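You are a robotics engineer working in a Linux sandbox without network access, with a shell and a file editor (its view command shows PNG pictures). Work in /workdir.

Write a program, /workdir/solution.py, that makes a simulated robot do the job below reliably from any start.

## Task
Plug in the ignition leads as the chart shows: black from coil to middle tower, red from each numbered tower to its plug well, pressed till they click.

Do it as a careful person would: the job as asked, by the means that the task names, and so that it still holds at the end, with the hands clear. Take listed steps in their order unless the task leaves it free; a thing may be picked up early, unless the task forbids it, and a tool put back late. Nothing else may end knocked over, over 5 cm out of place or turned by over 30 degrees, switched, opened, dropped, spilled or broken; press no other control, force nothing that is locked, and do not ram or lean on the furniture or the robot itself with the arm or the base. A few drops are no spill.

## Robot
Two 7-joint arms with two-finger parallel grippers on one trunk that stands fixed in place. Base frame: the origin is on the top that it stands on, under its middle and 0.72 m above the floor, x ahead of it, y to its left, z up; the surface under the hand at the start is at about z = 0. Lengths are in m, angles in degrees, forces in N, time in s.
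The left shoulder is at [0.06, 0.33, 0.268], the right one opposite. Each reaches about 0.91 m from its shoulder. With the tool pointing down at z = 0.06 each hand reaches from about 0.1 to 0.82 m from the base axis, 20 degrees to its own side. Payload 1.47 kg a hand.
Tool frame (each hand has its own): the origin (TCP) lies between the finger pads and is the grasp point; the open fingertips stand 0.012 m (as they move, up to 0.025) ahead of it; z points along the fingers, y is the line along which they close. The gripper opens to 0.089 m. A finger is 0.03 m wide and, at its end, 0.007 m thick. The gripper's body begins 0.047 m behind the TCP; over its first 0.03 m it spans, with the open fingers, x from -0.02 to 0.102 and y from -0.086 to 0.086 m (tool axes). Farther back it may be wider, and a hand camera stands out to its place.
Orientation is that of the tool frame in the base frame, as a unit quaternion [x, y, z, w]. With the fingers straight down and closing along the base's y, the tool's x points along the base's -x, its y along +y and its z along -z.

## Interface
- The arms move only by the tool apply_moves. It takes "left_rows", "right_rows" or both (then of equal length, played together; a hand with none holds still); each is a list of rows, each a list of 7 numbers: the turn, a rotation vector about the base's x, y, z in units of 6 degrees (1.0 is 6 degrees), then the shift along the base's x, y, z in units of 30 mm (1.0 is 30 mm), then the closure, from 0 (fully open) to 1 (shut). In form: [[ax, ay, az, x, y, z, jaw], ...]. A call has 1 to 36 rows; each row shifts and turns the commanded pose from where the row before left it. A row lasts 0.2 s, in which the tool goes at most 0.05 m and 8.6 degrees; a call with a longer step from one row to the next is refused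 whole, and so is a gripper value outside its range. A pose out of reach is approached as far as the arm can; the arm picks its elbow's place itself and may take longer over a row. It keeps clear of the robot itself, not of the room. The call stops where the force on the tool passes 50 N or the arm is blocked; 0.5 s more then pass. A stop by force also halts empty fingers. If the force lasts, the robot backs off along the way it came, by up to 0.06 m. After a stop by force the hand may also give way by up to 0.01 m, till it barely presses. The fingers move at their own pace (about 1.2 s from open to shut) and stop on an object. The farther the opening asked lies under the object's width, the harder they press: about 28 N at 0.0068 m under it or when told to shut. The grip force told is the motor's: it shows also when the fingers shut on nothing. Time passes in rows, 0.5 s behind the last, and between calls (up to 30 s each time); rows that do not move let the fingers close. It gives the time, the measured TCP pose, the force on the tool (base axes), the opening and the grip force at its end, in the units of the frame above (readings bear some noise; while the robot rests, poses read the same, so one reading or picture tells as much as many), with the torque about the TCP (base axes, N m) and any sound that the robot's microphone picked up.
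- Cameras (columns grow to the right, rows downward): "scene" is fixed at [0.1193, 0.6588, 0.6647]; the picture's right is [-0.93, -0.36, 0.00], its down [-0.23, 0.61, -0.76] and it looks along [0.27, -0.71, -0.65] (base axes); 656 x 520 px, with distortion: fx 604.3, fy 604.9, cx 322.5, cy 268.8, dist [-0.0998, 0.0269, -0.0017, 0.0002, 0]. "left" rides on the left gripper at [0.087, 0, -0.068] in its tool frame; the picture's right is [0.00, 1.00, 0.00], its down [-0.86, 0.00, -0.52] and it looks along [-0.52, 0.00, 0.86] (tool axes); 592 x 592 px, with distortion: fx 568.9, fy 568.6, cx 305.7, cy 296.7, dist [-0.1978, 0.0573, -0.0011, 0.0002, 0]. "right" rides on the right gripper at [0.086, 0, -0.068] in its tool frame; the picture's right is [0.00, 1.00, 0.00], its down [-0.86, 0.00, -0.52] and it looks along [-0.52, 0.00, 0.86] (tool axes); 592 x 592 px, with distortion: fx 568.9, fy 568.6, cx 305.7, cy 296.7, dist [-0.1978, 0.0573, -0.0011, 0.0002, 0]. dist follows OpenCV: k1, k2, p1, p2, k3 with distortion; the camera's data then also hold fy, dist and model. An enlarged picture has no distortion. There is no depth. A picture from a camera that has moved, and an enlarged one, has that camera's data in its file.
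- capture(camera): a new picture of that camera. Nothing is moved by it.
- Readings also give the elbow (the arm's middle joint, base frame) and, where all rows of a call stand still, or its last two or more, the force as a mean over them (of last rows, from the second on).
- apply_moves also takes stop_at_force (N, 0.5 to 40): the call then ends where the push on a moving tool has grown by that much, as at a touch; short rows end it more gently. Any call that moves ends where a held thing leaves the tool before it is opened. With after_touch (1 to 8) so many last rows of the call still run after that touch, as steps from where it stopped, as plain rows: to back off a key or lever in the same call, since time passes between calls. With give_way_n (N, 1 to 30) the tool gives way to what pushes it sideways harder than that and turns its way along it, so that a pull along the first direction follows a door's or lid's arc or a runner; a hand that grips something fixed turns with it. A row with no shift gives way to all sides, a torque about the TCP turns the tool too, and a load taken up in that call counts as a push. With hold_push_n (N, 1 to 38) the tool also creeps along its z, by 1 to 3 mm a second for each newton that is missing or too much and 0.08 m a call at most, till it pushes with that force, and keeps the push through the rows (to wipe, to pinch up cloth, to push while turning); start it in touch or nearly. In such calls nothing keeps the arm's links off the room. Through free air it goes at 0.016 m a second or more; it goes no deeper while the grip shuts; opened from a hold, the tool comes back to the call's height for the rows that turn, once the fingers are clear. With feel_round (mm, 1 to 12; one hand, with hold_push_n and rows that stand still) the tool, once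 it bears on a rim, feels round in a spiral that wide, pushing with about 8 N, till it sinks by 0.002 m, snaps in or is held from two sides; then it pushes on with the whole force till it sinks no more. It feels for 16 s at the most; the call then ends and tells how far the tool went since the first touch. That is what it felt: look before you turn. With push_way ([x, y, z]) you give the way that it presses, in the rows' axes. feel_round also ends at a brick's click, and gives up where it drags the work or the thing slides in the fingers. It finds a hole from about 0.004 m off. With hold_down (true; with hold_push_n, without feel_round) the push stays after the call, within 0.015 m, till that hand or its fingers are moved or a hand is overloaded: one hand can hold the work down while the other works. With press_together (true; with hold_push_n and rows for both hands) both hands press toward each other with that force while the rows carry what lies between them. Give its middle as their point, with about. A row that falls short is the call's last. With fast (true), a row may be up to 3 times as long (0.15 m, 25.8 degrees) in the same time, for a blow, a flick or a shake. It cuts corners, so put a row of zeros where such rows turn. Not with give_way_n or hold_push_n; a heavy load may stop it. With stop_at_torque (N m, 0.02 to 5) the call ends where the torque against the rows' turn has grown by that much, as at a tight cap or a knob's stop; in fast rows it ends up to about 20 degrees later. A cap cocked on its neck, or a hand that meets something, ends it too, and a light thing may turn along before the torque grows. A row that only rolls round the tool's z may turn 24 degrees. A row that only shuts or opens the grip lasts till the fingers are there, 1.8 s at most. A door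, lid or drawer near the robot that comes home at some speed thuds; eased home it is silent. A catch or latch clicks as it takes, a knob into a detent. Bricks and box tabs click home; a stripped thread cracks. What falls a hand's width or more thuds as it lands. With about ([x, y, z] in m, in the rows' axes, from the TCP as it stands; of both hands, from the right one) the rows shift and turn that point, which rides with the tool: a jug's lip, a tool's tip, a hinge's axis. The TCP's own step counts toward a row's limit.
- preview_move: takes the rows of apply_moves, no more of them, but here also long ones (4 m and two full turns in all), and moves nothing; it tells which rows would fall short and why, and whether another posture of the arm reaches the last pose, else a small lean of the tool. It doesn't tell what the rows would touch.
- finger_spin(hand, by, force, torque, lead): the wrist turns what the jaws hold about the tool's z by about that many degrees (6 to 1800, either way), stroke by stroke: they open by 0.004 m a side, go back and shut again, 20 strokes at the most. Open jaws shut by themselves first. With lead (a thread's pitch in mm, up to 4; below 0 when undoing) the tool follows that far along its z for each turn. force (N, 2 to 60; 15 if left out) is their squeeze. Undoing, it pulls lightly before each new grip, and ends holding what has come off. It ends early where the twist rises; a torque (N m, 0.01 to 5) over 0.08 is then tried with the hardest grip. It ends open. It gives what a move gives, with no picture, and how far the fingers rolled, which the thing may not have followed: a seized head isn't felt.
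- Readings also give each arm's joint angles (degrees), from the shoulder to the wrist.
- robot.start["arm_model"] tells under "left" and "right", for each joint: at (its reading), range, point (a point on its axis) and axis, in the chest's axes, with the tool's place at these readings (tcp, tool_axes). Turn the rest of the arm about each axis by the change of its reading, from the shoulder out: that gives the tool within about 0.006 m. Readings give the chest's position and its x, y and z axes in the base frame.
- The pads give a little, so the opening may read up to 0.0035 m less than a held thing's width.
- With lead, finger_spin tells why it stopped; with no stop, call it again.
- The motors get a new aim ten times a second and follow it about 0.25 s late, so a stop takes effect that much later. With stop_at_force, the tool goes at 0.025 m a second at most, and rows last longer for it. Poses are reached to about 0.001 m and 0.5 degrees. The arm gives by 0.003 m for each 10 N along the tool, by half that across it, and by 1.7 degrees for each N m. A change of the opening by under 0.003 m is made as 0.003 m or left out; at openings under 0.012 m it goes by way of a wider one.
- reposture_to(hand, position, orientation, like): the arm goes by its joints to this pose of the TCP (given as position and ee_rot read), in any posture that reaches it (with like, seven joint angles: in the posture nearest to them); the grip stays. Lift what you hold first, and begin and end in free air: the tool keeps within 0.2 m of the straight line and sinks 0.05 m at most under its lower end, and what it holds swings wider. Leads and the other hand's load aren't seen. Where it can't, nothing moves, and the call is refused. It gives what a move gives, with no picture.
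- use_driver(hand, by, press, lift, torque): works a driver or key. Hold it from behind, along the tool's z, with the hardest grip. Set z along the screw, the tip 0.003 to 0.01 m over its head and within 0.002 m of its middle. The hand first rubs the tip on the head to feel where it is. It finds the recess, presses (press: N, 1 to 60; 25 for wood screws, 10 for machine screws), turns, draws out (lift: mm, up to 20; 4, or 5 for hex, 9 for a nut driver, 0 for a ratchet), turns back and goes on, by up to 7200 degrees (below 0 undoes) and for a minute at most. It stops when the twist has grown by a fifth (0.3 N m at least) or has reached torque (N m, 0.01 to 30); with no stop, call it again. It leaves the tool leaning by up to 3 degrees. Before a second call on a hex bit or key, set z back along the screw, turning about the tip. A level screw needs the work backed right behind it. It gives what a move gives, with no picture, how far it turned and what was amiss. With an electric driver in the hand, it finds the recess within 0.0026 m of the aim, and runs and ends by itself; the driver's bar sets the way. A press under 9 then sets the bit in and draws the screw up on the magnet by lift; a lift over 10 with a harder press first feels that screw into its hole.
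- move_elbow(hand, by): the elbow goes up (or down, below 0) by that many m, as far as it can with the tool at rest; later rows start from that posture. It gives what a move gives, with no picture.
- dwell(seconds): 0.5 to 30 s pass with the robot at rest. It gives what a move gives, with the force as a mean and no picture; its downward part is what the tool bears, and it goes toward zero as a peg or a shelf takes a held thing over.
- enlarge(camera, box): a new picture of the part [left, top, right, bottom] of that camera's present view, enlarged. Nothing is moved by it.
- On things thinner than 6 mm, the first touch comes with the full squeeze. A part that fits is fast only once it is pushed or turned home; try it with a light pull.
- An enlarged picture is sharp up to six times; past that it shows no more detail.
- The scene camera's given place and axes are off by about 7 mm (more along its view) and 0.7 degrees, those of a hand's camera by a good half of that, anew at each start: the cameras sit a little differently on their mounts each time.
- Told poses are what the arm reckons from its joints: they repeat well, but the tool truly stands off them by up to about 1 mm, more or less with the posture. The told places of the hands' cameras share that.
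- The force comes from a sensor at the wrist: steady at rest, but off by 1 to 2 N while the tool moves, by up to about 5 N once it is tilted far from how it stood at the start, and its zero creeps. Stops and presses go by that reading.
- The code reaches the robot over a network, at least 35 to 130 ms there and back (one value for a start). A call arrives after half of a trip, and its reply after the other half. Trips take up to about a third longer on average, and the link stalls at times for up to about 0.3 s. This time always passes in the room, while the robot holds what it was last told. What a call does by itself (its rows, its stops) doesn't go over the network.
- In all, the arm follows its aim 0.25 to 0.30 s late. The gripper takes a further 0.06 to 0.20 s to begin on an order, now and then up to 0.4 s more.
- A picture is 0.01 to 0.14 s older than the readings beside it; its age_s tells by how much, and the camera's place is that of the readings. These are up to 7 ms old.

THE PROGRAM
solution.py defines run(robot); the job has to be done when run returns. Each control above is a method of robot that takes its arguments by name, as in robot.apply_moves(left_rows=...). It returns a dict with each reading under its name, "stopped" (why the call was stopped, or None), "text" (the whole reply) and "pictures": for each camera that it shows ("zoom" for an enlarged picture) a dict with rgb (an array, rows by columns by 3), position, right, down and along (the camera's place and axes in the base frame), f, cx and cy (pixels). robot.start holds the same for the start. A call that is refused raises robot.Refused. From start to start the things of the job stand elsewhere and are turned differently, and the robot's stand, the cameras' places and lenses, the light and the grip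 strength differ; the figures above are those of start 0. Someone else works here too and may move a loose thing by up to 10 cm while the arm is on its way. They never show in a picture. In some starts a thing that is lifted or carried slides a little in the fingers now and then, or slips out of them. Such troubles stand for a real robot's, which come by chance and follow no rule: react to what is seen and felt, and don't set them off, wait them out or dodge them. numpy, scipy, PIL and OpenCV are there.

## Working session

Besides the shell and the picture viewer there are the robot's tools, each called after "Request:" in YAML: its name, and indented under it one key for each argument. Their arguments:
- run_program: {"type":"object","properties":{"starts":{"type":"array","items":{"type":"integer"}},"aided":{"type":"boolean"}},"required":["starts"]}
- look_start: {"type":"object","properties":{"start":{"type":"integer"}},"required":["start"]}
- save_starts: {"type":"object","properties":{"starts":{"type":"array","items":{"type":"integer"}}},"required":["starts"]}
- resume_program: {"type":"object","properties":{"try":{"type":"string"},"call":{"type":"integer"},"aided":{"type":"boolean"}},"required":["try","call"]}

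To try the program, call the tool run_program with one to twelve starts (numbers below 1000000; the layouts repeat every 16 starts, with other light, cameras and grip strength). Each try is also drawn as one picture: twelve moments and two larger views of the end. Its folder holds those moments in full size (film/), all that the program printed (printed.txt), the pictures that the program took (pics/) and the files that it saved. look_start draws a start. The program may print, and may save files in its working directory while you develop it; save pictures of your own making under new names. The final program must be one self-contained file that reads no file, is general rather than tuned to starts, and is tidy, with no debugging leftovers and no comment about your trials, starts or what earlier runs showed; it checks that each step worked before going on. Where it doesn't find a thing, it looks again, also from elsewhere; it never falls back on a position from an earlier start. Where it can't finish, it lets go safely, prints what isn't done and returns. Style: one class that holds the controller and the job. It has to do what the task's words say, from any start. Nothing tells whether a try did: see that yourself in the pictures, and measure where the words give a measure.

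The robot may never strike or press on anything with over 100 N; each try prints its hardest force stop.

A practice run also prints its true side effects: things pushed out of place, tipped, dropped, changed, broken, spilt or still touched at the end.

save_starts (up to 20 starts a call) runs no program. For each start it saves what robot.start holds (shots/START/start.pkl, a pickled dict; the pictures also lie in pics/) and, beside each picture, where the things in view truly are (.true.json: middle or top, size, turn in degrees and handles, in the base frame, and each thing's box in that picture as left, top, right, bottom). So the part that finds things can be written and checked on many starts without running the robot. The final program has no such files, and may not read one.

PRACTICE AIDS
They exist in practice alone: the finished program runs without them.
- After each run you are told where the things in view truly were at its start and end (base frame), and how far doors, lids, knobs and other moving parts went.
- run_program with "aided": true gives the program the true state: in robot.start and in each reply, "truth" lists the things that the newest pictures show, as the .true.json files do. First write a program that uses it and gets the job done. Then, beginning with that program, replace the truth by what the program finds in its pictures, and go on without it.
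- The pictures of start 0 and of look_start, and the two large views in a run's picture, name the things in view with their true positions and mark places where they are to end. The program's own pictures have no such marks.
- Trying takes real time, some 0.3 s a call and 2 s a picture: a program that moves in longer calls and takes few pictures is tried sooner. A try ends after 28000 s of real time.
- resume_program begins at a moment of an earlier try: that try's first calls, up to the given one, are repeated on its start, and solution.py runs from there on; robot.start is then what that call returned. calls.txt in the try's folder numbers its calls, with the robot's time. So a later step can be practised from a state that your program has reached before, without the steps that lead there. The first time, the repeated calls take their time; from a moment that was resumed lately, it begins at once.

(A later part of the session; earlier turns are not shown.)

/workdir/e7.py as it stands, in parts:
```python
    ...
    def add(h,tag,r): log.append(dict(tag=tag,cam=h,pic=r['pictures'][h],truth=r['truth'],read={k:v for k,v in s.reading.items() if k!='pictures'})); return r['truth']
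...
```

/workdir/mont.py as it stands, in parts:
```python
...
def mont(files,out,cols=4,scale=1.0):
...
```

```bash
cd /workdir && cat src/10_motion.py && cat e7.py && cat m1.py && cat devlib.py && cat mont.py last.sh
```

```text
    # ------------------------------------------------------------------ straight moves

    def pose(self, hand):
        return (np.array(self.reading[hand + "_position"]),
                Rotation.from_quat(self.reading[hand + "_ee_rot"]).as_matrix())

    def joints(self, hand):
        return np.radians(self.reading[hand + "_joint angles"])

    def force(self, hand):
        return np.array(self.reading[hand + "_wrist_force"])

    def shift(self, hand, by, spin=(0, 0, 0), pace=0.03, **options):
        """Shift and turn the commanded pose, by at most `pace` metres a row."""
        by, spin = np.asarray(by, float), np.asarray(spin, float)
        count = int(np.clip(np.ceil(max(np.linalg.norm(by) / pace, np.linalg.norm(spin) / 7)), 1, 36))
        row = [*(spin / count / 6).tolist(), *(by / count / 0.03).tolist(), self.jaw[hand]]
        self.reading = self.robot.apply_moves(**{hand + "_rows": [row] * count}, **options)
        return not self.reading["stopped"]

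    def go_straight(self, hand, place, axes, **options):
        """Move in a line; tells whether the hand got there."""
        now, now_axes = self.pose(hand)
        self.shift(hand, place - now, turn_between(now_axes, axes), **options)
        return self.is_at(hand, place, axes)

    def is_at(self, hand, place, axes, within=0.003):
        now, now_axes = self.pose(hand)
        return (np.linalg.norm(place - now) < within
                and np.linalg.norm(turn_between(now_axes, axes)) < 700 * within)

    def set_opening(self, hand, opening):
        jaw = float(1 - opening / FULL_OPENING)
        if jaw != self.jaw[hand]:
            self.jaw[hand] = jaw
            self.shift(hand, (0, 0, 0))

    # ------------------------------------------------------------------ the arms and the room

    def read_arm(self, hand):
        start = self.robot.start
        model, chest = start["arm_model"][hand], np.array(start["chest axes"])
        points = np.array(model["point"] + [model["tcp"]]) @ chest + start["chest position"]
        axes = unit(np.array(model["axis"]) @ chest)
        low, high = np.radians(model["range"]).T
        return Record(zero=np.radians(model["at"]), low=low, high=high, points=points, axes=axes,
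                      cross=np.array([np.cross(np.eye(3), axis) for axis in axes]),
                      tool=Rotation.from_matrix((np.array(model["tool_axes"]) @ chest).T).as_matrix())

    def forward(self, hand, postures):
        """For many postures: the TCP, the tool's axes, and each joint's point and axis."""
        arm = self.arms[hand]
        angles = (np.atleast_2d(postures) - arm.zero)[:, :, None, None]
        turns = np.eye(3) + np.sin(angles) * arm.cross + (1 - np.cos(angles)) * (arm.cross @ arm.cross)
        frame = np.tile(np.eye(3), (len(angles), 1, 1))
        point = np.tile(arm.points[0], (len(angles), 1))
        points, axes = [], []
        for joint in range(7):
            points.append(point)
            axes.append(frame @ arm.axes[joint])
            frame = frame @ turns[:, joint]
            point = point + frame @ (arm.points[joint + 1] - arm.points[joint])
        return point, frame @ arm.tool, np.stack(points, 1), np.stack(axes, 1)

    def solve(self, hand, place, axes, seeds):
        """The postures that the seeds lead to at a pose, and how far each is from being singular."""
        arm, postures = self.arms[hand], seeds
        for _ in range(22):
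            tcp, tool, points, joint_axes = self.forward(hand, postures)
            miss = np.hstack([place - tcp, 0.3 * np.radians(turn_between(tool, axes))])
            effect = np.concatenate([np.cross(joint_axes, tcp[:, None] - points), 0.3 * joint_axes], 2)
            normal = effect.transpose(0, 2, 1) @ effect
            step = (effect @ np.linalg.solve(normal + 1e-4 * np.eye(6), miss[..., None]))[..., 0]
            step /= np.maximum(1, np.abs(step).max(1, keepdims=True) / 0.6)
            postures = np.clip(postures + step, arm.low + 0.08, arm.high - 0.08)
        there = np.linalg.norm(miss, axis=1) < 1e-3
        return postures[there], np.sqrt(np.abs(np.linalg.eigvalsh(normal[there])[:, 0]))

    def balls(self, hand, postures):
        """Balls that cover the hand, the forearm and the upper arm: their middles and radii."""
        tcp, tool, points, axes = self.forward(hand, postures)
        shoulder, elbow, wrist = points[:, 1], points[:, 3], points[:, 5]
        crook = wrist + axes[:, 4] * ((elbow - wrist) * axes[:, 4]).sum(1, keepdims=True)
        links = [wrist + share * (crook - wrist) for share in (0, 0.25, 0.5, 0.75)]
        links += [elbow, (elbow + shoulder) / 2]
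        on_hand = tcp[:, None] + HAND_BALLS[:, :3] @ tool.transpose(0, 2, 1)
        return (np.concatenate([on_hand, np.stack(links, 1)], 1),
                np.r_[HAND_BALLS[:, 3], 0.075, 0.06, 0.06, 0.075, 0.09, 0.075])

    def room_distance(self, points):
        """How far points are from the table, the robot's mast, the rig, the chart and the wall."""
        gaps = [points[..., 2],
                box_distance(points, (-0.05, 0, 0), (0.11, 0.05, 0.13)),
                box_distance(points, (-0.1, 0, 0.5), (0.1, 0.03, 0.5))]
        if self.rig:
            local = (points - self.rig.place) @ self.rig.axes
            gaps += [box_distance(local, (0, 0, 0), (0.2, 0.055, 0.012)),
                     box_distance(local, (0.105, 0, 0), (0.083, 0.038, 0.06)),
                     np.maximum(0.44 - np.abs(local[..., 0]), local[..., 2] - 0.08)]
            for x, radius, top in ((-0.16, 0.028, 0.075), (-0.16, 0.01, 0.092), (-0.062, 0.045, 0.086)):
                gaps.append(np.maximum(np.hypot(local[..., 0] - x, local[..., 1]) - radius, local[..., 2] - top))
        if self.chart:
            behind, height = (points - self.chart.foot) @ self.chart.back, points[..., 2]
            gaps += [np.maximum(0.47 * height - 0.883 * behind, height - 0.27), 0.22 - behind]
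        return np.min(gaps, 0)

    def clearance(self, hand, postures, things):
        """Each posture's least gap to the room, to the robot itself and to `things` (balls)."""
        middles, radii = self.balls(hand, postures)
        gaps = [self.room_distance(middles) - radii]
        for side in HANDS:
            offset = middles[:, :-4] - self.arms[side].points[0]
            offset[..., 2] = np.maximum(offset[..., 2], 0)
            gaps.append(np.linalg.norm(offset, axis=-1) - 0.075 - radii[:-4])
        gaps.append(np.linalg.norm(middles[:, -6:-2] - middles[:, 11:12], axis=-1) - 0.075)
        if len(things):
            square = ((middles ** 2).sum(-1)[..., None] - 2 * middles @ things[:, :3].T
                      + (things[:, :3] ** 2).sum(-1))
            gaps.append((np.sqrt(np.abs(square)) - things[:, 3]).min(-1) - radii)
        return np.hstack(gaps).min(1)

    def other_arm(self, hand):
        middles, radii = self.balls(OTHER[hand], self.joints(OTHER[hand]))
        return np.c_[middles[0], radii + 0.005]

    # ------------------------------------------------------------------ planned moves

    @staticmethod
    def stop(place, axes, things=(), straight=True):
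        """A pose on a route: what to keep off on the way there, and whether to keep to the line."""
        return Record(place=np.asarray(place, float), axes=axes, things=things, straight=straight)

    def postures_at(self, hand, stop, near):
        """Different postures that reach a stop clear of everything, and their discomfort."""
        arm = self.arms[hand]
        low = np.maximum(arm.low, np.radians([-60, -70, -110, 20, -175, -95, -175]))
        high = np.minimum(arm.high, np.radians([130, 70, 110, 175, 175, 150, 175]))
        seeds = np.vstack([near, self.random.uniform(low, high, (140, 7))])
        postures, ease = self.solve(hand, stop.place, stop.axes, seeds)
        if not len(postures):
            return postures, ease
        gap = self.clearance(hand, postures, stop.things)
        room = np.minimum(postures - arm.low, arm.high - postures)
        elbow = self.forward(hand, postures)[2][:, 3, 2]
        cost = (1.5 * ramp(room, 0.4, 0.08).sum(1) ** 2 + 2 * ramp(elbow, 0.52, 0.25)
                + ramp(ease, 0.08, 0.02) + 0.5 * ramp(gap, 0.03, 0)
                + ramp(np.abs(postures[:, [0, 2]]), 1.7, 3).sum(1))
        chosen = []
        for index in np.argsort(cost):
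            if gap[index] > 0 and (np.abs(postures[chosen] - postures[index]).max(1) > 0.15).all():
                chosen.append(index)
        return postures[chosen[:70]], cost[chosen[:70]]

    def leg_is_good(self, hand, start, end, stop):
        """Whether turning the joints evenly keeps the arm clear and, if asked, the tool on its line."""
        shares = np.linspace(0, 1, 4 + int(np.abs(end - start).max() / 0.1))[:, None]
        postures = start + shares * (end - start)
        if stop.straight:
            tcp, tool = self.forward(hand, postures)[:2]
            off = np.linalg.norm(tcp - tcp[0] - shares * (tcp[-1] - tcp[0]), axis=1).max()
            turns = turn_between(tool[0], tool)
            if (off > 0.012 + 0.15 * np.linalg.norm(tcp[-1] - tcp[0])
                    or np.linalg.norm(turns - shares * turns[-1], axis=1).max() > 14):
                return False
        gap = self.clearance(hand, postures, stop.things)
        return gap.min() >= min(0.0, gap[0] - 0.003)

    def plan(self, hand, stops):
        """The easiest chain of postures through the stops and its cost, or None."""
        layers, costs = [self.joints(hand)[None]], []
        weight = np.array([1, 1, 0.8, 0.8, 0.5, 0.6, 0.4])
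        for stop in stops:
            postures, discomfort = self.postures_at(hand, stop, layers[-1])
            if not len(postures):
                return None
            travel = np.linalg.norm((layers[-1][:, None] - postures) * weight, axis=-1)
            costs.append((travel ** 2 if stop.straight else 0.5 * travel) + discomfort)
            layers.append(postures)
        checked = set()
        for _ in range(250):
            total, back = np.zeros(1), []
            for cost in costs:
                back.append((total[:, None] + cost).argmin(0))
                total = (total[:, None] + cost).min(0)
            if not np.isfinite(total.min()):
                return None
            chain = [total.argmin()]
            for best in reversed(back):
                chain.insert(0, best[chain[0]])
            for leg, (a, b) in enumerate(zip(chain, chain[1:])):
                if (leg, a, b) not in checked:
                    if not self.leg_is_good(hand, layers[leg][a], layers[leg + 1][b], stops[leg]):
                        costs[leg][a, b] = np.inf
                        costs[leg][:, b] += 0.05
                        break
                    checked.add((leg, a, b))
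            else:
                return Record(postures=[layer[i] for layer, i in zip(layers, chain)][1:], cost=total.min())
        return None

    def go_by_joints(self, hand, posture):
        start = self.joints(hand)
        count = int(np.ceil(np.abs((posture - start) / [1, 1, 1.2, 1.2, 2, 1.5, 2.8]).max() + 1e-6))
        for share in np.arange(1, count + 1) / count:
            target = start + share * (posture - start)
            (place,), (axes,) = self.forward(hand, target)[:2]
            try:
                self.reading = self.robot.reposture_to(
                    hand=hand, position=place.tolist(), like=np.degrees(target).tolist(),
                    orientation=Rotation.from_matrix(axes).as_quat().tolist())
            except self.robot.Refused:
                self.go_straight(hand, place, axes, pace=0.02)
            if not self.is_at(hand, place, axes, 0.015):
                raise RuntimeError(f"the {hand} arm did not get to its place")

    def stops_along(self, poses, things, count=None):
        """Stops at short steps along the lines from each pose to the next."""
        stops = []
        for (start, start_axes), (end, end_axes) in zip(poses, poses[1:]):
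            spin = turn_between(start_axes, end_axes)
            angle = np.linalg.norm(spin)
            steps = count or int(max(np.linalg.norm(end - start) / 0.18, angle / 50)) + 1
            stops += [self.stop(start + share * (end - start), turn(spin, share * angle) @ start_axes, things)
                      for share in np.arange(1, steps + 1) / steps]
        return stops

    def plan_travel(self, hand, place, axes, then=()):
        """Plan an empty hand's way to a pose, in a posture from which the stops `then` can follow."""
        things = self.things_near(hand)
        now, now_axes = self.pose(hand)
        rise = self.stop([*now[:2], max(now[2] + 0.03, 0.27)], now_axes, things, False)
        above = self.stop([*place[:2], max(place[2] + 0.03, 0.27)], axes, things, False)
        aside = self.stop((0.33, 0.3 * SIDE[hand], 0.36), leaning(180, 0), things, False)
        for detour in ([], [above], [rise, above], [rise, aside, above], [aside]):
            route = self.plan(hand, [*detour, self.stop(place, axes, things, False), *then])
            if route:
                route.postures = route.postures[:len(detour) + 1]
                return route
        return None

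    def travel(self, hand, place, axes, then=()):
        """Take an empty hand to a pose; tells whether there was a way."""
        route = self.plan_travel(hand, place, axes, then)
        for posture in route.postures if route else ():
            self.go_by_joints(hand, posture)
        return bool(route)

    def things_near(self, hand):
        return self.other_arm(hand)

import pickle,time
def grip_of(th):
    t=np.radians(th); ax=np.array([np.cos(t),0,np.sin(t)]); up=np.array([np.sin(t),0,-np.cos(t)])
    return ax*(np.array([.015,0,.024])@ax+.0015)+up*(np.array([-.015,0,.024])@up+.0075),ax
def run(robot):
    s=LeadFitter(robot); log=[]; out=[]
    def add(h,tag,r): log.append(dict(tag=tag,cam=h,pic=r['pictures'][h],truth=r['truth'],read={k:v for k,v in s.reading.items() if k!='pictures'})); return r['truth']
    def snap(h,tag): return add(h,tag,robot.capture(camera=h))
    def look(h,t,dist,hd,lean):
        R=leaning(hd,lean); t0=time.time(); ok=s.travel(h,np.array(t)-R@(CAMERA_LOOK*dist+CAMERA_PLACE),R); out.append(int(ok))
    try:
        for h in HANDS: add(h,'start',robot.start)
        for h in HANDS: look(h,[.29,.2*SIDE[h],0],.48,-90*SIDE[h],-31)
        for h in HANDS: T=snap(h,'survey')
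        rig=[t for t in T if 'rig' in t['name']][0]; c=np.array(rig['centre'])*[1,1,0]; A=turn(UP,rig['yaw']); s.rig=Record(place=c,axes=A)
        for h in HANDS:
            sd=SIDE[h]; s.travel(OTHER[h],np.array([.33,-sd*.38,.33]),leaning(180-sd*60,0))
            for u,dist,hd,lean in[(0,.38,-100,-31),(-.1 if sd>0 else -.0,.24,-170,-25),(-.1 if sd>0 else .08,.2,-60,15)]:
                look(h,c+A@[u,0,.08],dist,hd*sd,lean); snap(h,'rig')
            B=[t for t in T if 'boot' in t['name']]; B=[B[k] for k in ((0,4) if sd>0 else (1,7)) if k<len(B)]
            s.set_opening(h,.028)
            for b in B:
                look(h,b['centre'],.17,-90*sd,-45); snap(h,'boot')
    finally: pickle.dump(log,open('log.pkl','wb')); print(out)
from devlib import *
from scipy.optimize import least_squares
from scipy.ndimage import map_coordinates
from mont import mont
L=pickle.load(open('survey0.pkl','rb'))
def proj(p,X,m=np.zeros(6)):
    R=np.array([p['right'],p['down'],p['along']]).T
    c=p['position']+R@m[:3]; R=R@Rot.from_rotvec(m[3:]).as_matrix()
    Y=(np.asarray(X)-c)@R; x=Y[...,0]/Y[...,2]; y=Y[...,1]/Y[...,2]
    k1,k2,p1,p2,k3=p.get('dist',np.zeros(5)); r=x*x+y*y; g=1+k1*r+k2*r*r
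    return np.stack([p['f']*(x*g+2*p1*x*y+p2*(r+2*x*x))+p['cx'],p.get('fy',p['f'])*(y*g+p1*(r+2*y*y)+2*p2*x*y)+p['cy']],-1)
def rect(p,o,a,b,ra,rb,res,m=np.zeros(6)):
    A,B=np.meshgrid(np.arange(ra[0],ra[1]+res/2,res),np.arange(rb[0],rb[1]+res/2,res))
    uv=proj(p,o+A[...,None]*np.asarray(a)+B[...,None]*np.asarray(b),m).astype(np.float32)
    return cv2.remap(p['rgb'],uv[...,0],uv[...,1],cv2.INTER_CUBIC)
if __name__=='__main__':
  H=np.array([[-.16,0,.092],[-.07,0,.085],[-.07,-.032,.077],[-.042,.016,.077],[-.098,.016,.077],[.05,0,.062],[.1,0,.062],[.15,0,.062]])
  Rr=rz(-100); c=np.array([.42,.06,0])
  V=[l for l in L if l['tag']=='rig']; M={'left':np.zeros(6),'right':np.zeros(6)}
  def circ(p,X,rad,m,sr):
    res=.00025; n=int((sr+.017)/res)
    im=rect(p,X,[1,0,0],[0,1,0],(-n*res,n*res),(-n*res,n*res),res,m).astype(np.float32)
    g=np.log(im.mean(2)+10); g=cv2.GaussianBlur(g,(0,0),1); gx=cv2.Sobel(g,-1,1,0); gy=cv2.Sobel(g,-1,0,1)
    k=64; Y,Xx=np.mgrid[-k:k+1,-k:k+1]*res; r=np.hypot(Xx,Y)+1e-9; S=0
    for q in rad:
        w=np.exp(-.5*((r-q)/.00025)**2); w/=w.sum()
        S=S+(cv2.filter2D(gx,-1,w*Xx/r)+cv2.filter2D(gy,-1,w*Y/r))**2
    s=int(sr/res); S=S[n-s:n+s+1,n-s:n+s+1]; S=cv2.resize(S,None,fx=5,fy=5,interpolation=cv2.INTER_CUBIC); j,i=np.unravel_index(S.argmax(),S.shape)
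    return X+np.array([(i-2)/5-s,(j-2)/5-s,0])*res,im
  for it,sr in enumerate([.014,.006,.002,.001]):
    obs=[];ims=[]
    for vi,l in enumerate(V):
        for k,h in enumerate(H):
            X=c+Rr@h; uv=proj(l['pic'],X,M[l['cam']])
            if (uv<25).any() or (uv>567).any() or (uv[1]>420 and abs(uv[0]-296)>180): continue
            Y,im=circ(l['pic'],X,np.arange(.0035,.0075,.0004),M[l['cam']],sr); obs.append((vi,k,proj(l['pic'],Y,M[l['cam']]))); ims.append((k,im))
    def f(x):
        Hh=x[:24].reshape(8,3); m={'left':x[24:30],'right':x[30:36]}
        return np.concatenate([proj(V[v]['pic'],c+Rr@Hh[k],m[V[v]['cam']])-uv for v,k,uv in obs]+[x[24:]/np.tile([.003]*3+[.006]*3,2)*.3])
    r=least_squares(f,np.r_[H.ravel(),M['left'],M['right']],loss='cauchy' if it else 'soft_l1',x_scale=.001); x=r.x
    H=x[:24].reshape(8,3); M={'left':x[24:30],'right':x[30:36]}
    print(len(obs),np.median(abs(r.fun)),abs(r.fun).max())
  print((H*1000).round(1),{k:(v*1000).round(1) for k,v in M.items()})
  pickle.dump(M,open('M0.pkl','wb'))
  av=[np.median([im for k,im in ims if k==j],0).astype(np.uint8)[...,::-1] for j in range(8)]
  mont(av,'v/a.png',8,1.4)
  out=[]
  for l in L:
    if l['tag'] in('grip_front0.70','grip_front0.81','grip_side81'):
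        p=np.array(l['read']['right_position']);R=Rot.from_quat(l['read']['right_ee_rot']).as_matrix()
        im=rect(l['pic'],p,R[:,1] if 'front' in l['tag'] else R[:,0],R[:,2],(-.08,.08) if 'front' in l['tag'] else (-.06,.12),(-.18,.04),.0003,M['left'])
        im=(255*(im/255.)**.55).astype(np.uint8)[...,::-1].copy()
        x0=.08 if 'front' in l['tag'] else .06
        for a in np.arange(-.08,.121,.02): cv2.line(im,(int((a+x0)/.0003),0),(int((a+x0)/.0003),800),(0,255,0) if abs(a)<1e-6 else (0,200,200),1)
        for a in np.arange(-.18,.041,.02): cv2.line(im,(0,int((a+.18)/.0003)),(800,int((a+.18)/.0003)),(0,255,0) if abs(a)<1e-6 else (0,200,200),1)
        out.append(im)
  b=np.hstack(out); a=cv2.imread('v/a.png'); a=cv2.resize(a,(b.shape[1],a.shape[0]*b.shape[1]//a.shape[1])); cv2.imwrite('v/a.jpg',np.vstack([a,b]))
import numpy as np, cv2, pickle, time, os
from scipy.spatial.transform import Rotation as Rot
UP=np.array([0,0,1.])
def unit(v):
    v=np.asarray(v,float); return v/np.linalg.norm(v)
def rz(a): return Rot.from_euler('z',a,degrees=True).as_matrix()
def ry(a): return Rot.from_euler('y',a,degrees=True).as_matrix()
def rx(a): return Rot.from_euler('x',a,degrees=True).as_matrix()
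DOWN=np.diag([-1.,1,-1])
CAMP=np.array([0.0865,0,-0.0677]); CAMA=np.array([-0.517,0,0.856])
def ori(yaw,lean):
    # lean>0: fingers point along heading `yaw`, camera trailing
    return rz(yaw)@ry(-lean)@DOWN
def look(target,dist,yaw,lean):
    R=ori(yaw,lean); return np.asarray(target)-R@CAMA*dist-R@CAMP,R
class Dev:
    def __init__(s,robot):
        s.r=robot; s.last=robot.start; s.jaw={h:1-robot.start[h+'_width']/0.0888 for h in('left','right')}; s.log=[]
        for h in s.jaw:
            s.jaw[h]=float(np.clip(s.jaw[h],0,1))
            if robot.start[h+'_grip_force']>5: s.jaw[h]=1.
    def pose(s,h): return np.array(s.last[h+'_position']),Rot.from_quat(s.last[h+'_ee_rot']).as_matrix()
    def call(s,verbose=False,**k):
        t=time.time(); r=s.r.apply_moves(**k); s.last=r
        if verbose: print(r['text'])
        print('call t=%.1f real=%.1f'%(r['clock'],time.time()-t),r['stopped'],list(r['pictures']),*[ (h,r[h+'_position'],r[h+'_wrist_force'],r[h+'_width'],r[h+'_grip_force'],r[h+'_joint angles']) for h in('left','right') if h+'_rows' in k])
        return r
    def go(s,step=0.04,turn=7.5,jaw=None,verbose=False,opts={},**tg):
        if jaw: s.jaw.update(jaw)
        d={}
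        for h,(p,R) in tg.items():
            p0,R0=s.pose(h); d[h]=(np.asarray(p)-p0,Rot.from_matrix((R0 if R is None else R)@R0.T).as_rotvec(degrees=True))
        n=max(1,*[int(np.ceil(max(np.linalg.norm(a)/step,np.linalg.norm(b)/turn))) for a,b in d.values()])
        left=n
        while left>0:
            m=min(36,left); left-=m
            r=s.call(verbose=verbose,**{h+'_rows':[[*(b/n/6),*(a/n/.03),s.jaw[h]]]*m for h,(a,b) in d.items()},**opts)
            if r['stopped']: break
        return r
    def grip(s,**j):
        s.jaw.update(j); return s.call(**{h+'_rows':[[0,0,0,0,0,0,v]] for h,v in j.items()})
    def snap(s,cam,tag=''):
        t=time.time(); r=s.r.capture(camera=cam); p=r['pictures'][cam]
        s.log.append(dict(tag=tag,cam=cam,pic=p,read={k:v for k,v in s.last.items() if k not in('pictures',)},truth=r.get('truth')))
        print('snap',tag,cam,'real=%.1f'%(time.time()-t)); return r
    def save(s): pickle.dump(s.log,open('log.pkl','wb'))
HOLES=dict(coil=[-.16,0,.092],mid=[-.062,0,.090],t1=[-.062,-.03,.086],t2=[-.036,.015,.086],t3=[-.088,.015,.086],w1=[.055,0,.06],w2=[.105,0,.06],w3=[.155,0,.06])
def hole0(k): return np.array([.42,.06,0])+rz(-99.67)@HOLES[k]
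def grasp(sh,d,th,back=.0015,clear=.001):
    R=ori(np.degrees(np.arctan2(d[1],d[0]))+180,-th); t=np.radians(th)
    dt=np.array([np.cos(t),0,np.sin(t)]); ut=np.array([np.sin(t),0,-np.cos(t)])
    A=np.array([-.015,0,.024]);B=np.array([.015,0,.024])
    st=dt*(B@dt+back)+ut*(A@ut+.0085-clear)
    return sh-R@st,R,st,dt
def extra(r): print('   >>',[l for l in r['text'].split('\n') if not l.startswith(('left_','right_','chest','clock','left joints','right joints'))])
import sys, cv2, numpy as np
def mont(files,out,cols=4,scale=1.0):
    ims=[cv2.imread(f) if isinstance(f,str) else f for f in files]
    ims=[cv2.resize(i,None,fx=scale,fy=scale,interpolation=cv2.INTER_AREA if scale<1 else cv2.INTER_CUBIC) for i in ims]
    h=max(i.shape[0] for i in ims); w=max(i.shape[1] for i in ims)
    rows=(len(ims)+cols-1)//cols
    M=np.zeros((rows*h,cols*w,3),np.uint8)
    for k,i in enumerate(ims):
        M[(k//cols)*h:(k//cols)*h+i.shape[0],(k%cols)*w:(k%cols)*w+i.shape[1]]=i
    cv2.imwrite(out,M)
if __name__=='__main__':
    mont(sys.argv[4:],sys.argv[1],int(sys.argv[2]),float(sys.argv[3]))
#!/bin/bash
# montage of the pictures of the latest run: cols scale
r=$(ls -d runs/* | tail -1); python3 mont.py v/a.jpg ${1:-5} ${2:-0.6} $(ls $r/pics/*.png | grep -v 000_)
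```

```bash
cd /workdir && mkdir -p data && for s in 1 4 6 9 11 12 13 14; do cp runs/009_start$s/log.pkl data/cal$s.pkl; done; ls data runs; cat > d1.py <<'E'
import pickle,sys,numpy as np
from mont import mont
L=pickle.load(open('data/cal%s.pkl'%sys.argv[1],'rb'))
print([(l['tag'],l['cam']) for l in L])
mont([l['pic']['rgb'][...,::-1].copy() for l in L],'v/a.jpg',5,.6)
for t in L[2]['truth']: print(t)
print({k:v for k,v in L[2]['pic'].items() if k!='rgb'})
E
python3 d1.py 6
```

```text
data:
cal1.pkl
cal11.pkl
cal12.pkl
cal13.pkl
cal14.pkl
cal4.pkl
cal6.pkl
cal9.pkl

runs:
003_start0
004_start0
005_start0
006_start0
007_start0
008_start16
009_start1
009_start11
009_start12
009_start13
009_start14
009_start4
009_start6
009_start9
[('start', 'left'), ('start', 'right'), ('survey', 'left'), ('survey', 'right'), ('rig', 'left'), ('rig', 'left'), ('rig', 'left'), ('boot', 'left'), ('boot', 'left'), ('rig', 'right'), ('rig', 'right'), ('rig', 'right'), ('boot', 'right'), ('boot', 'right')]
{'name': 'coil lead', 'centre': [0.279, 0.097, 0.032], 'corners': [[0.174, 0.14, 0.011], [0.378, 0.055, 0.074], [0.378, 0.055, 0.074], [0.174, 0.14, 0.011]], 'top_z': 0.074}
{'name': 'short lead boot', 'centre': [0.153, 0.149, 0.009], 'size': [0.017, 0.017, 0.049], 'yaw': 45.0, 'tilt': 85, 'foot_top_z': [-0.003, 0.021]}
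{'name': 'short lead boot', 'centre': [0.397, 0.046, 0.083], 'size': [0.017, 0.017, 0.049], 'yaw': -177.0, 'tilt': 113, 'foot_top_z': [0.065, 0.102]}
{'name': 'spark plug lead', 'centre': [0.176, -0.047, 0.01], 'corners': [[0.131, 0.108, 0.008], [0.244, -0.193, 0.01], [0.244, -0.193, 0.01], [0.131, 0.108, 0.008]], 'top_z': 0.015}
{'name': 'short lead boot', 'centre': [0.126, 0.13, 0.008], 'size': [0.017, 0.017, 0.049], 'yaw': -167.0, 'tilt': 90, 'foot_top_z': [-0.002, 0.018]}
{'name': 'long lead boot', 'centre': [0.259, -0.22, 0.009], 'size': [0.017, 0.017, 0.066], 'yaw': 28.0, 'tilt': 87, 'foot_top_z': [-0.003, 0.02]}
{'name': 'spark plug lead', 'centre': [0.274, -0.029, 0.005], 'corners': [[0.247, 0.131, 0.009], [0.301, -0.188, 0.009], [0.301, -0.188, 0.009], [0.247, 0.131, 0.009]], 'top_z': 0.009}
{'name': 'short lead boot', 'centre': [0.243, 0.153, 0.009], 'size': [0.017, 0.017, 0.049], 'yaw': 11.0, 'tilt': 90, 'foot_top_z': [0.0, 0.017]}
{'name': 'long lead boot', 'centre': [0.306, -0.219, 0.009], 'size': [0.017, 0.017, 0.066], 'yaw': -168.0, 'tilt': 90, 'foot_top_z': [0.0, 0.017]}
{'name': 'spark plug lead', 'centre': [0.323, -0.02, 0.005], 'corners': [[0.294, 0.139, 0.009], [0.35, -0.18, 0.009], [0.35, -0.18, 0.009], [0.294, 0.139, 0.009]], 'top_z': 0.009}
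{'name': 'short lead boot', 'centre': [0.29, 0.161, 0.009], 'size': [0.017, 0.017, 0.049], 'yaw': 11.0, 'tilt': 90, 'foot_top_z': [0.0, 0.017]}
{'name': 'long lead boot', 'centre': [0.356, -0.211, 0.009], 'size': [0.017, 0.017, 0.066], 'yaw': -168.0, 'tilt': 90, 'foot_top_z': [0.0, 0.017]}
{'name': 'ignition rig', 'centre': [0.414, 0.023, 0.046], 'size': [0.4, 0.11, 0.092], 'yaw': -85.0, 'tilt': 0, 'foot_top_z': [0.0, 0.092]}
{'name': 'ignition chart', 'centre': [0.598, 0.057, 0.133], 'size': [0.42, 0.193, 0.265], 'yaw': -81.0, 'tilt': 0, 'foot_top_z': [0.0, 0.265]}
{'position': array([0.2898, 0.2008, 0.4799]), 'right': array([ 1.    , -0.0047, -0.0042]), 'down': array([-4.7e-03, -1.0e+00,  8.0e-04]), 'along': array([-4.2e-03, -8.0e-04, -1.0e+00]), 'f': 568.9, 'cx': 305.7, 'cy': 296.7, 'fy': 568.6, 'dist': array([-0.1978,  0.0573, -0.0011,  0.0002,  0.    ]), 'model': 'radial', 'age_s': 0.041}
```

View /workdir/v/a.jpg

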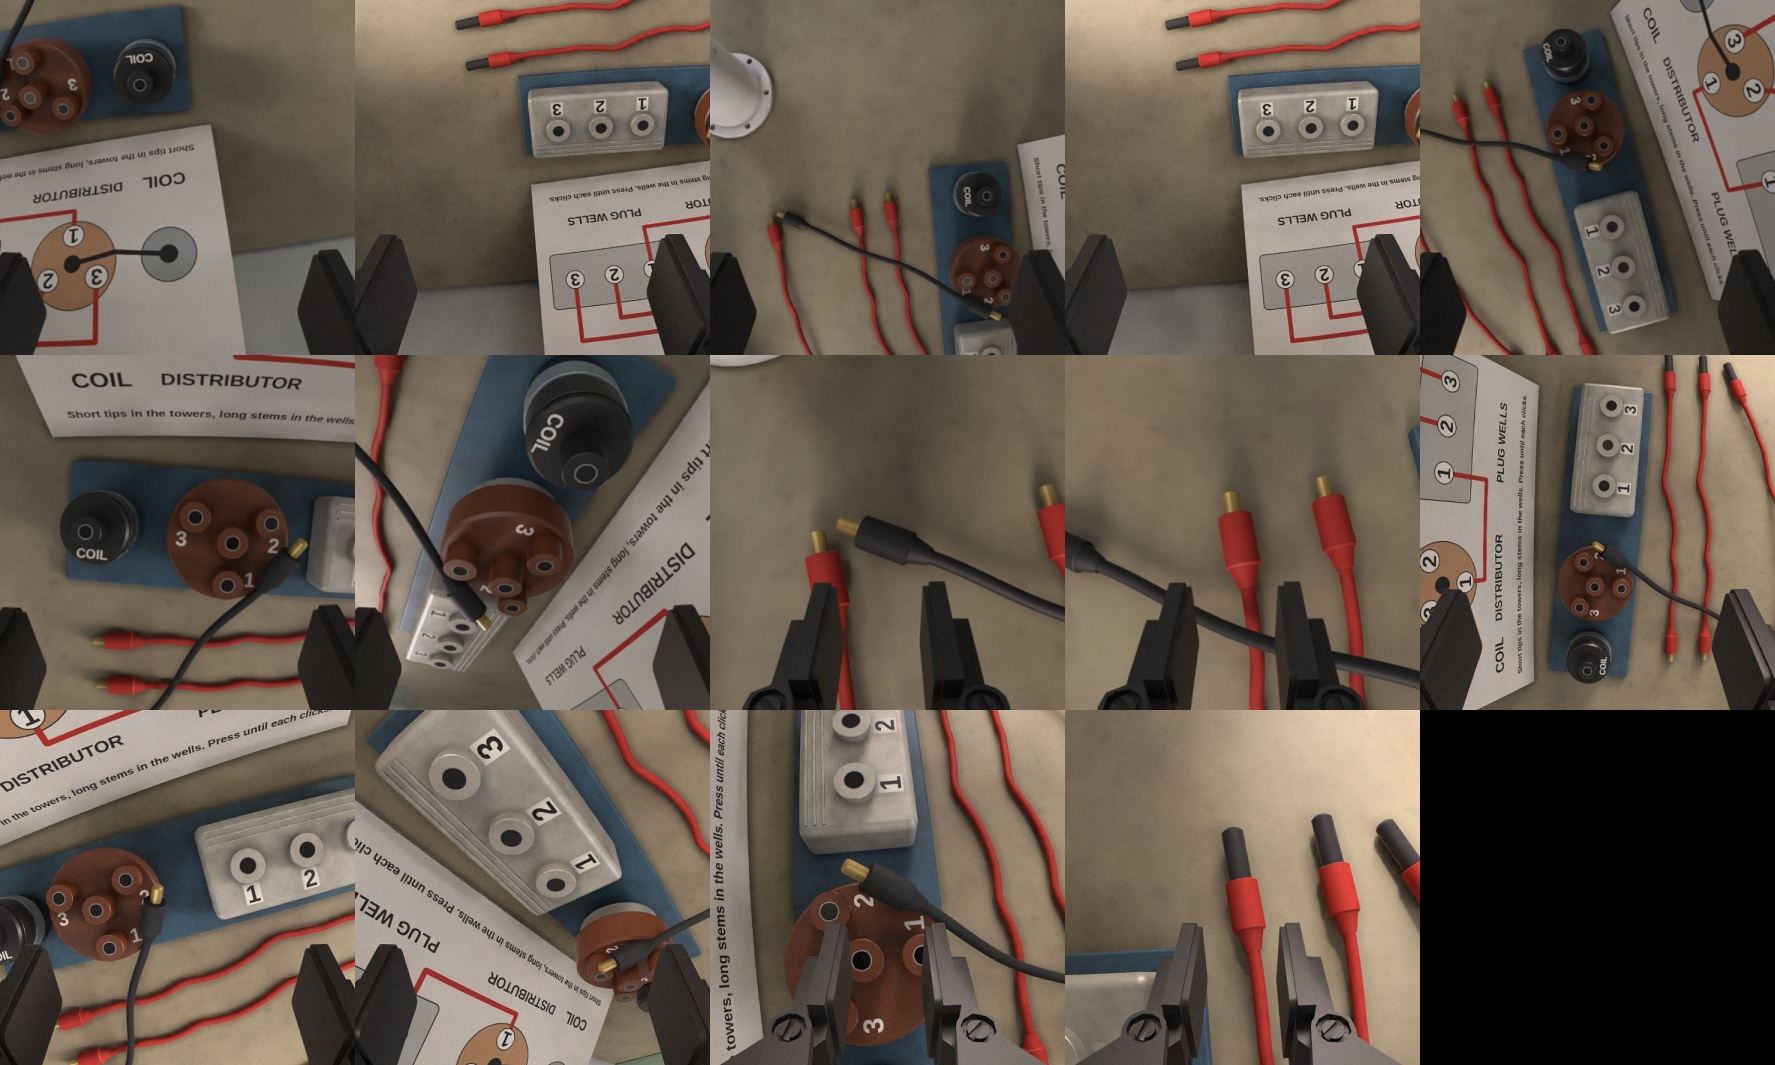

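```bash
cd /workdir && cat > d2.py <<'E'
import pickle,sys,numpy as np
from mont import mont
ims=[]
for s in (1,4,9,11,12,13,14):
    L=pickle.load(open('data/cal%s.pkl'%s,'rb'))
    for k in (2,7,9,13): ims.append(L[min(k,len(L)-1)]['pic']['rgb'][...,::-1].copy())
mont(ims,'v/a.jpg',8,.4)
E
python3 d2.py
```

```text
(no output)
```

View /workdir/v/a.jpg

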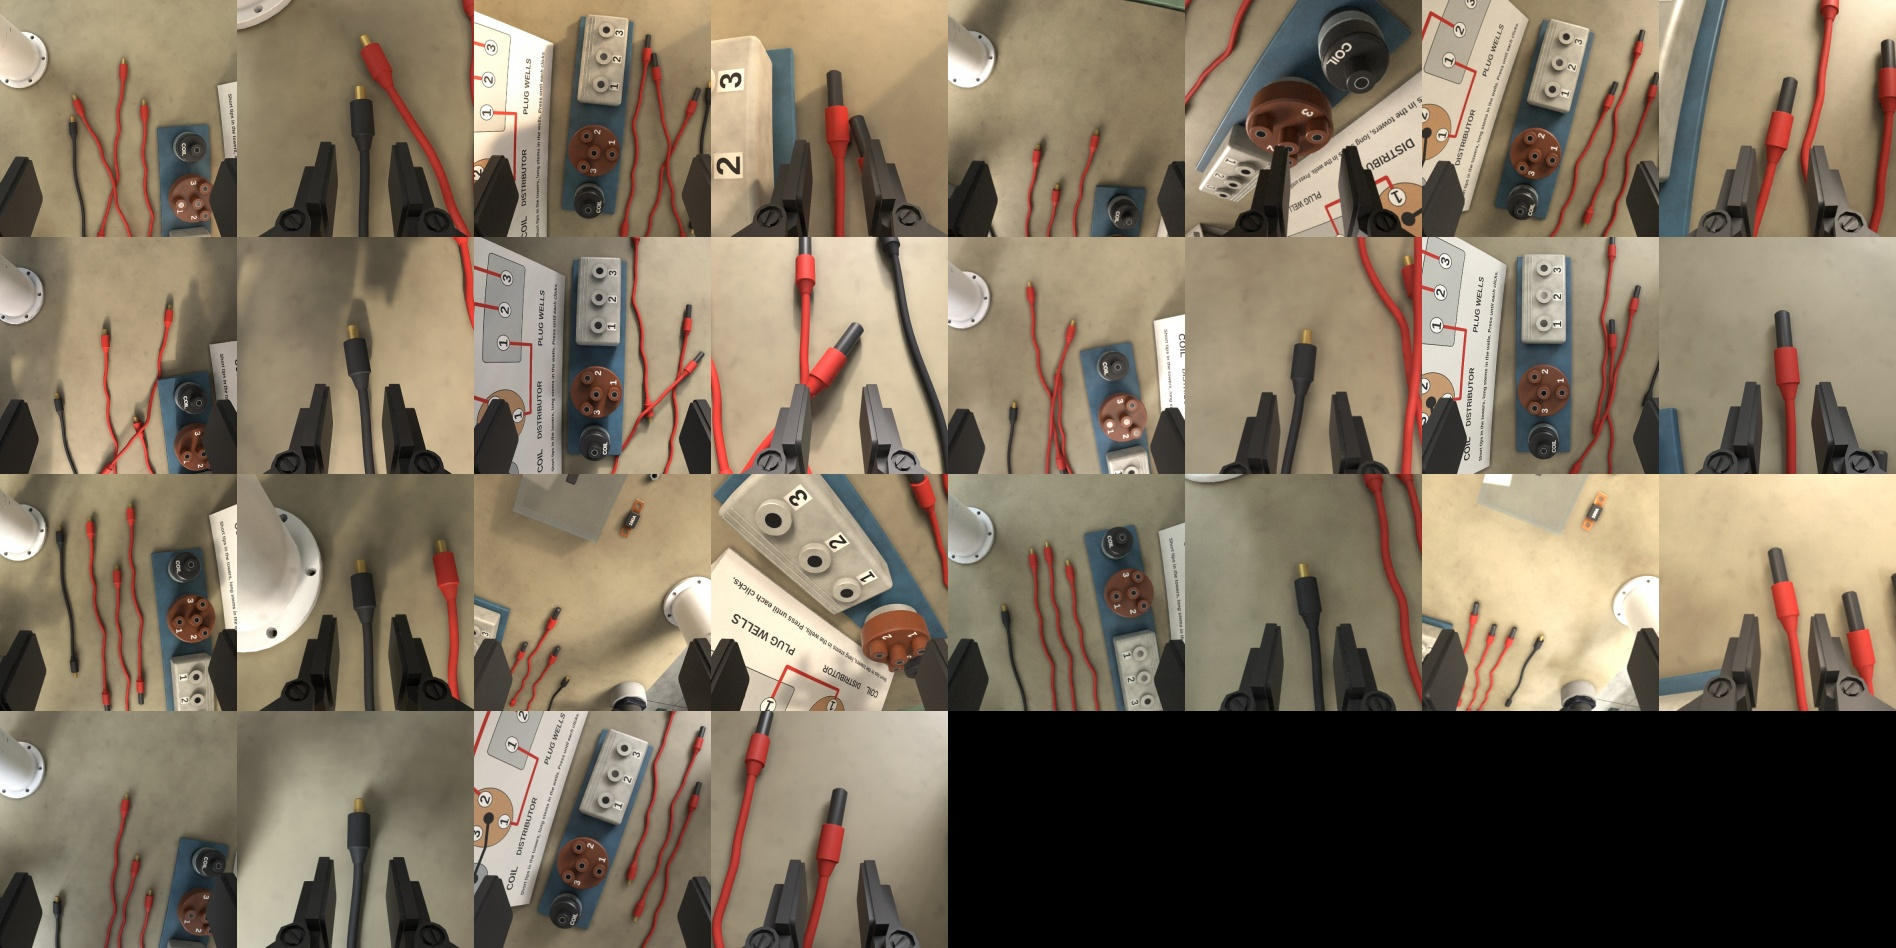

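```bash
cd /workdir && cat > d3.py <<'E'
import pickle,sys,numpy as np
from mont import mont
ims=[]
for f in ('air0.pkl','air16.pkl'):
    L=pickle.load(open(f,'rb')); print([(l['tag'],l['cam']) for l in L])
    for l in L: ims.append(__import__('cv2').resize(l['pic']['rgb'][...,::-1].copy(),(592,592)))
print([l['pic']['rgb'].shape for l in L][:4])
mont(ims,'v/a.jpg',10,.32)
for s in (1,4,6,9,11,12,13,14):
    L=pickle.load(open('data/cal%s.pkl'%s,'rb'))
    P={}
    for l in L:
        for t in l['truth']:
            if 'boot' in t['name'] or 'ignition' in t['name']: P.setdefault(t['name'],set()).add(tuple(np.round(t['centre'],2)))
    print(s,{k:len(v) for k,v in P.items()})
E
python3 d3.py
```

```text
[('pre', 'left'), ('hand', 'left'), ('air', 'right'), ('air', 'left'), ('hand', 'left'), ('air', 'right'), ('air', 'right'), ('air', 'right'), ('air', 'right'), ('air', 'left'), ('hand', 'left'), ('air', 'right'), ('air', 'scene'), ('pre', 'right'), ('hand', 'right'), ('air', 'left'), ('air', 'right'), ('hand', 'right'), ('air', 'left'), ('air', 'left'), ('air', 'left'), ('air', 'left'), ('air', 'right'), ('hand', 'right'), ('air', 'left'), ('air', 'scene'), ('pre', 'right'), ('hand', 'right'), ('air', 'left'), ('air', 'right'), ('hand', 'right'), ('air', 'left'), ('air', 'left'), ('air', 'left'), ('air', 'left'), ('air', 'right'), ('hand', 'right'), ('air', 'left'), ('air', 'scene'), ('post', 'left'), ('post', 'right')]
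[('pre', 'left'), ('hand', 'left'), ('air', 'scene'), ('air', 'right'), ('air', 'right'), ('air', 'right'), ('air', 'right'), ('air', 'left'), ('hand', 'left'), ('pre', 'right'), ('hand', 'right'), ('air', 'scene'), ('air', 'left'), ('air', 'left'), ('air', 'left'), ('air', 'left'), ('air', 'right'), ('hand', 'right'), ('pre', 'right'), ('hand', 'right'), ('air', 'scene'), ('air', 'left'), ('air', 'left'), ('air', 'left'), ('air', 'left'), ('air', 'right'), ('hand', 'right')]
[(592, 592, 3), (592, 592, 3), (520, 656, 3), (592, 592, 3)]
1 {'short lead boot': 5, 'long lead boot': 3, 'ignition chart': 1, 'ignition rig': 1}
4 {'short lead boot': 5, 'long lead boot': 3, 'ignition chart': 1, 'ignition rig': 1}
6 {'short lead boot': 5, 'long lead boot': 3, 'ignition chart': 1, 'ignition rig': 1}
9 {'short lead boot': 5, 'long lead boot': 3, 'ignition rig': 1, 'ignition chart': 1}
11 {'short lead boot': 5, 'long lead boot': 3, 'ignition rig': 1, 'ignition chart': 1}
12 {'short lead boot': 5, 'long lead boot': 3, 'ignition rig': 1, 'ignition chart': 1}
13 {'short lead boot': 5, 'long lead boot': 3, 'ignition rig': 1, 'ignition chart': 1}
14 {'short lead boot': 5, 'long lead boot': 3, 'ignition rig': 1, 'ignition chart': 1}
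```

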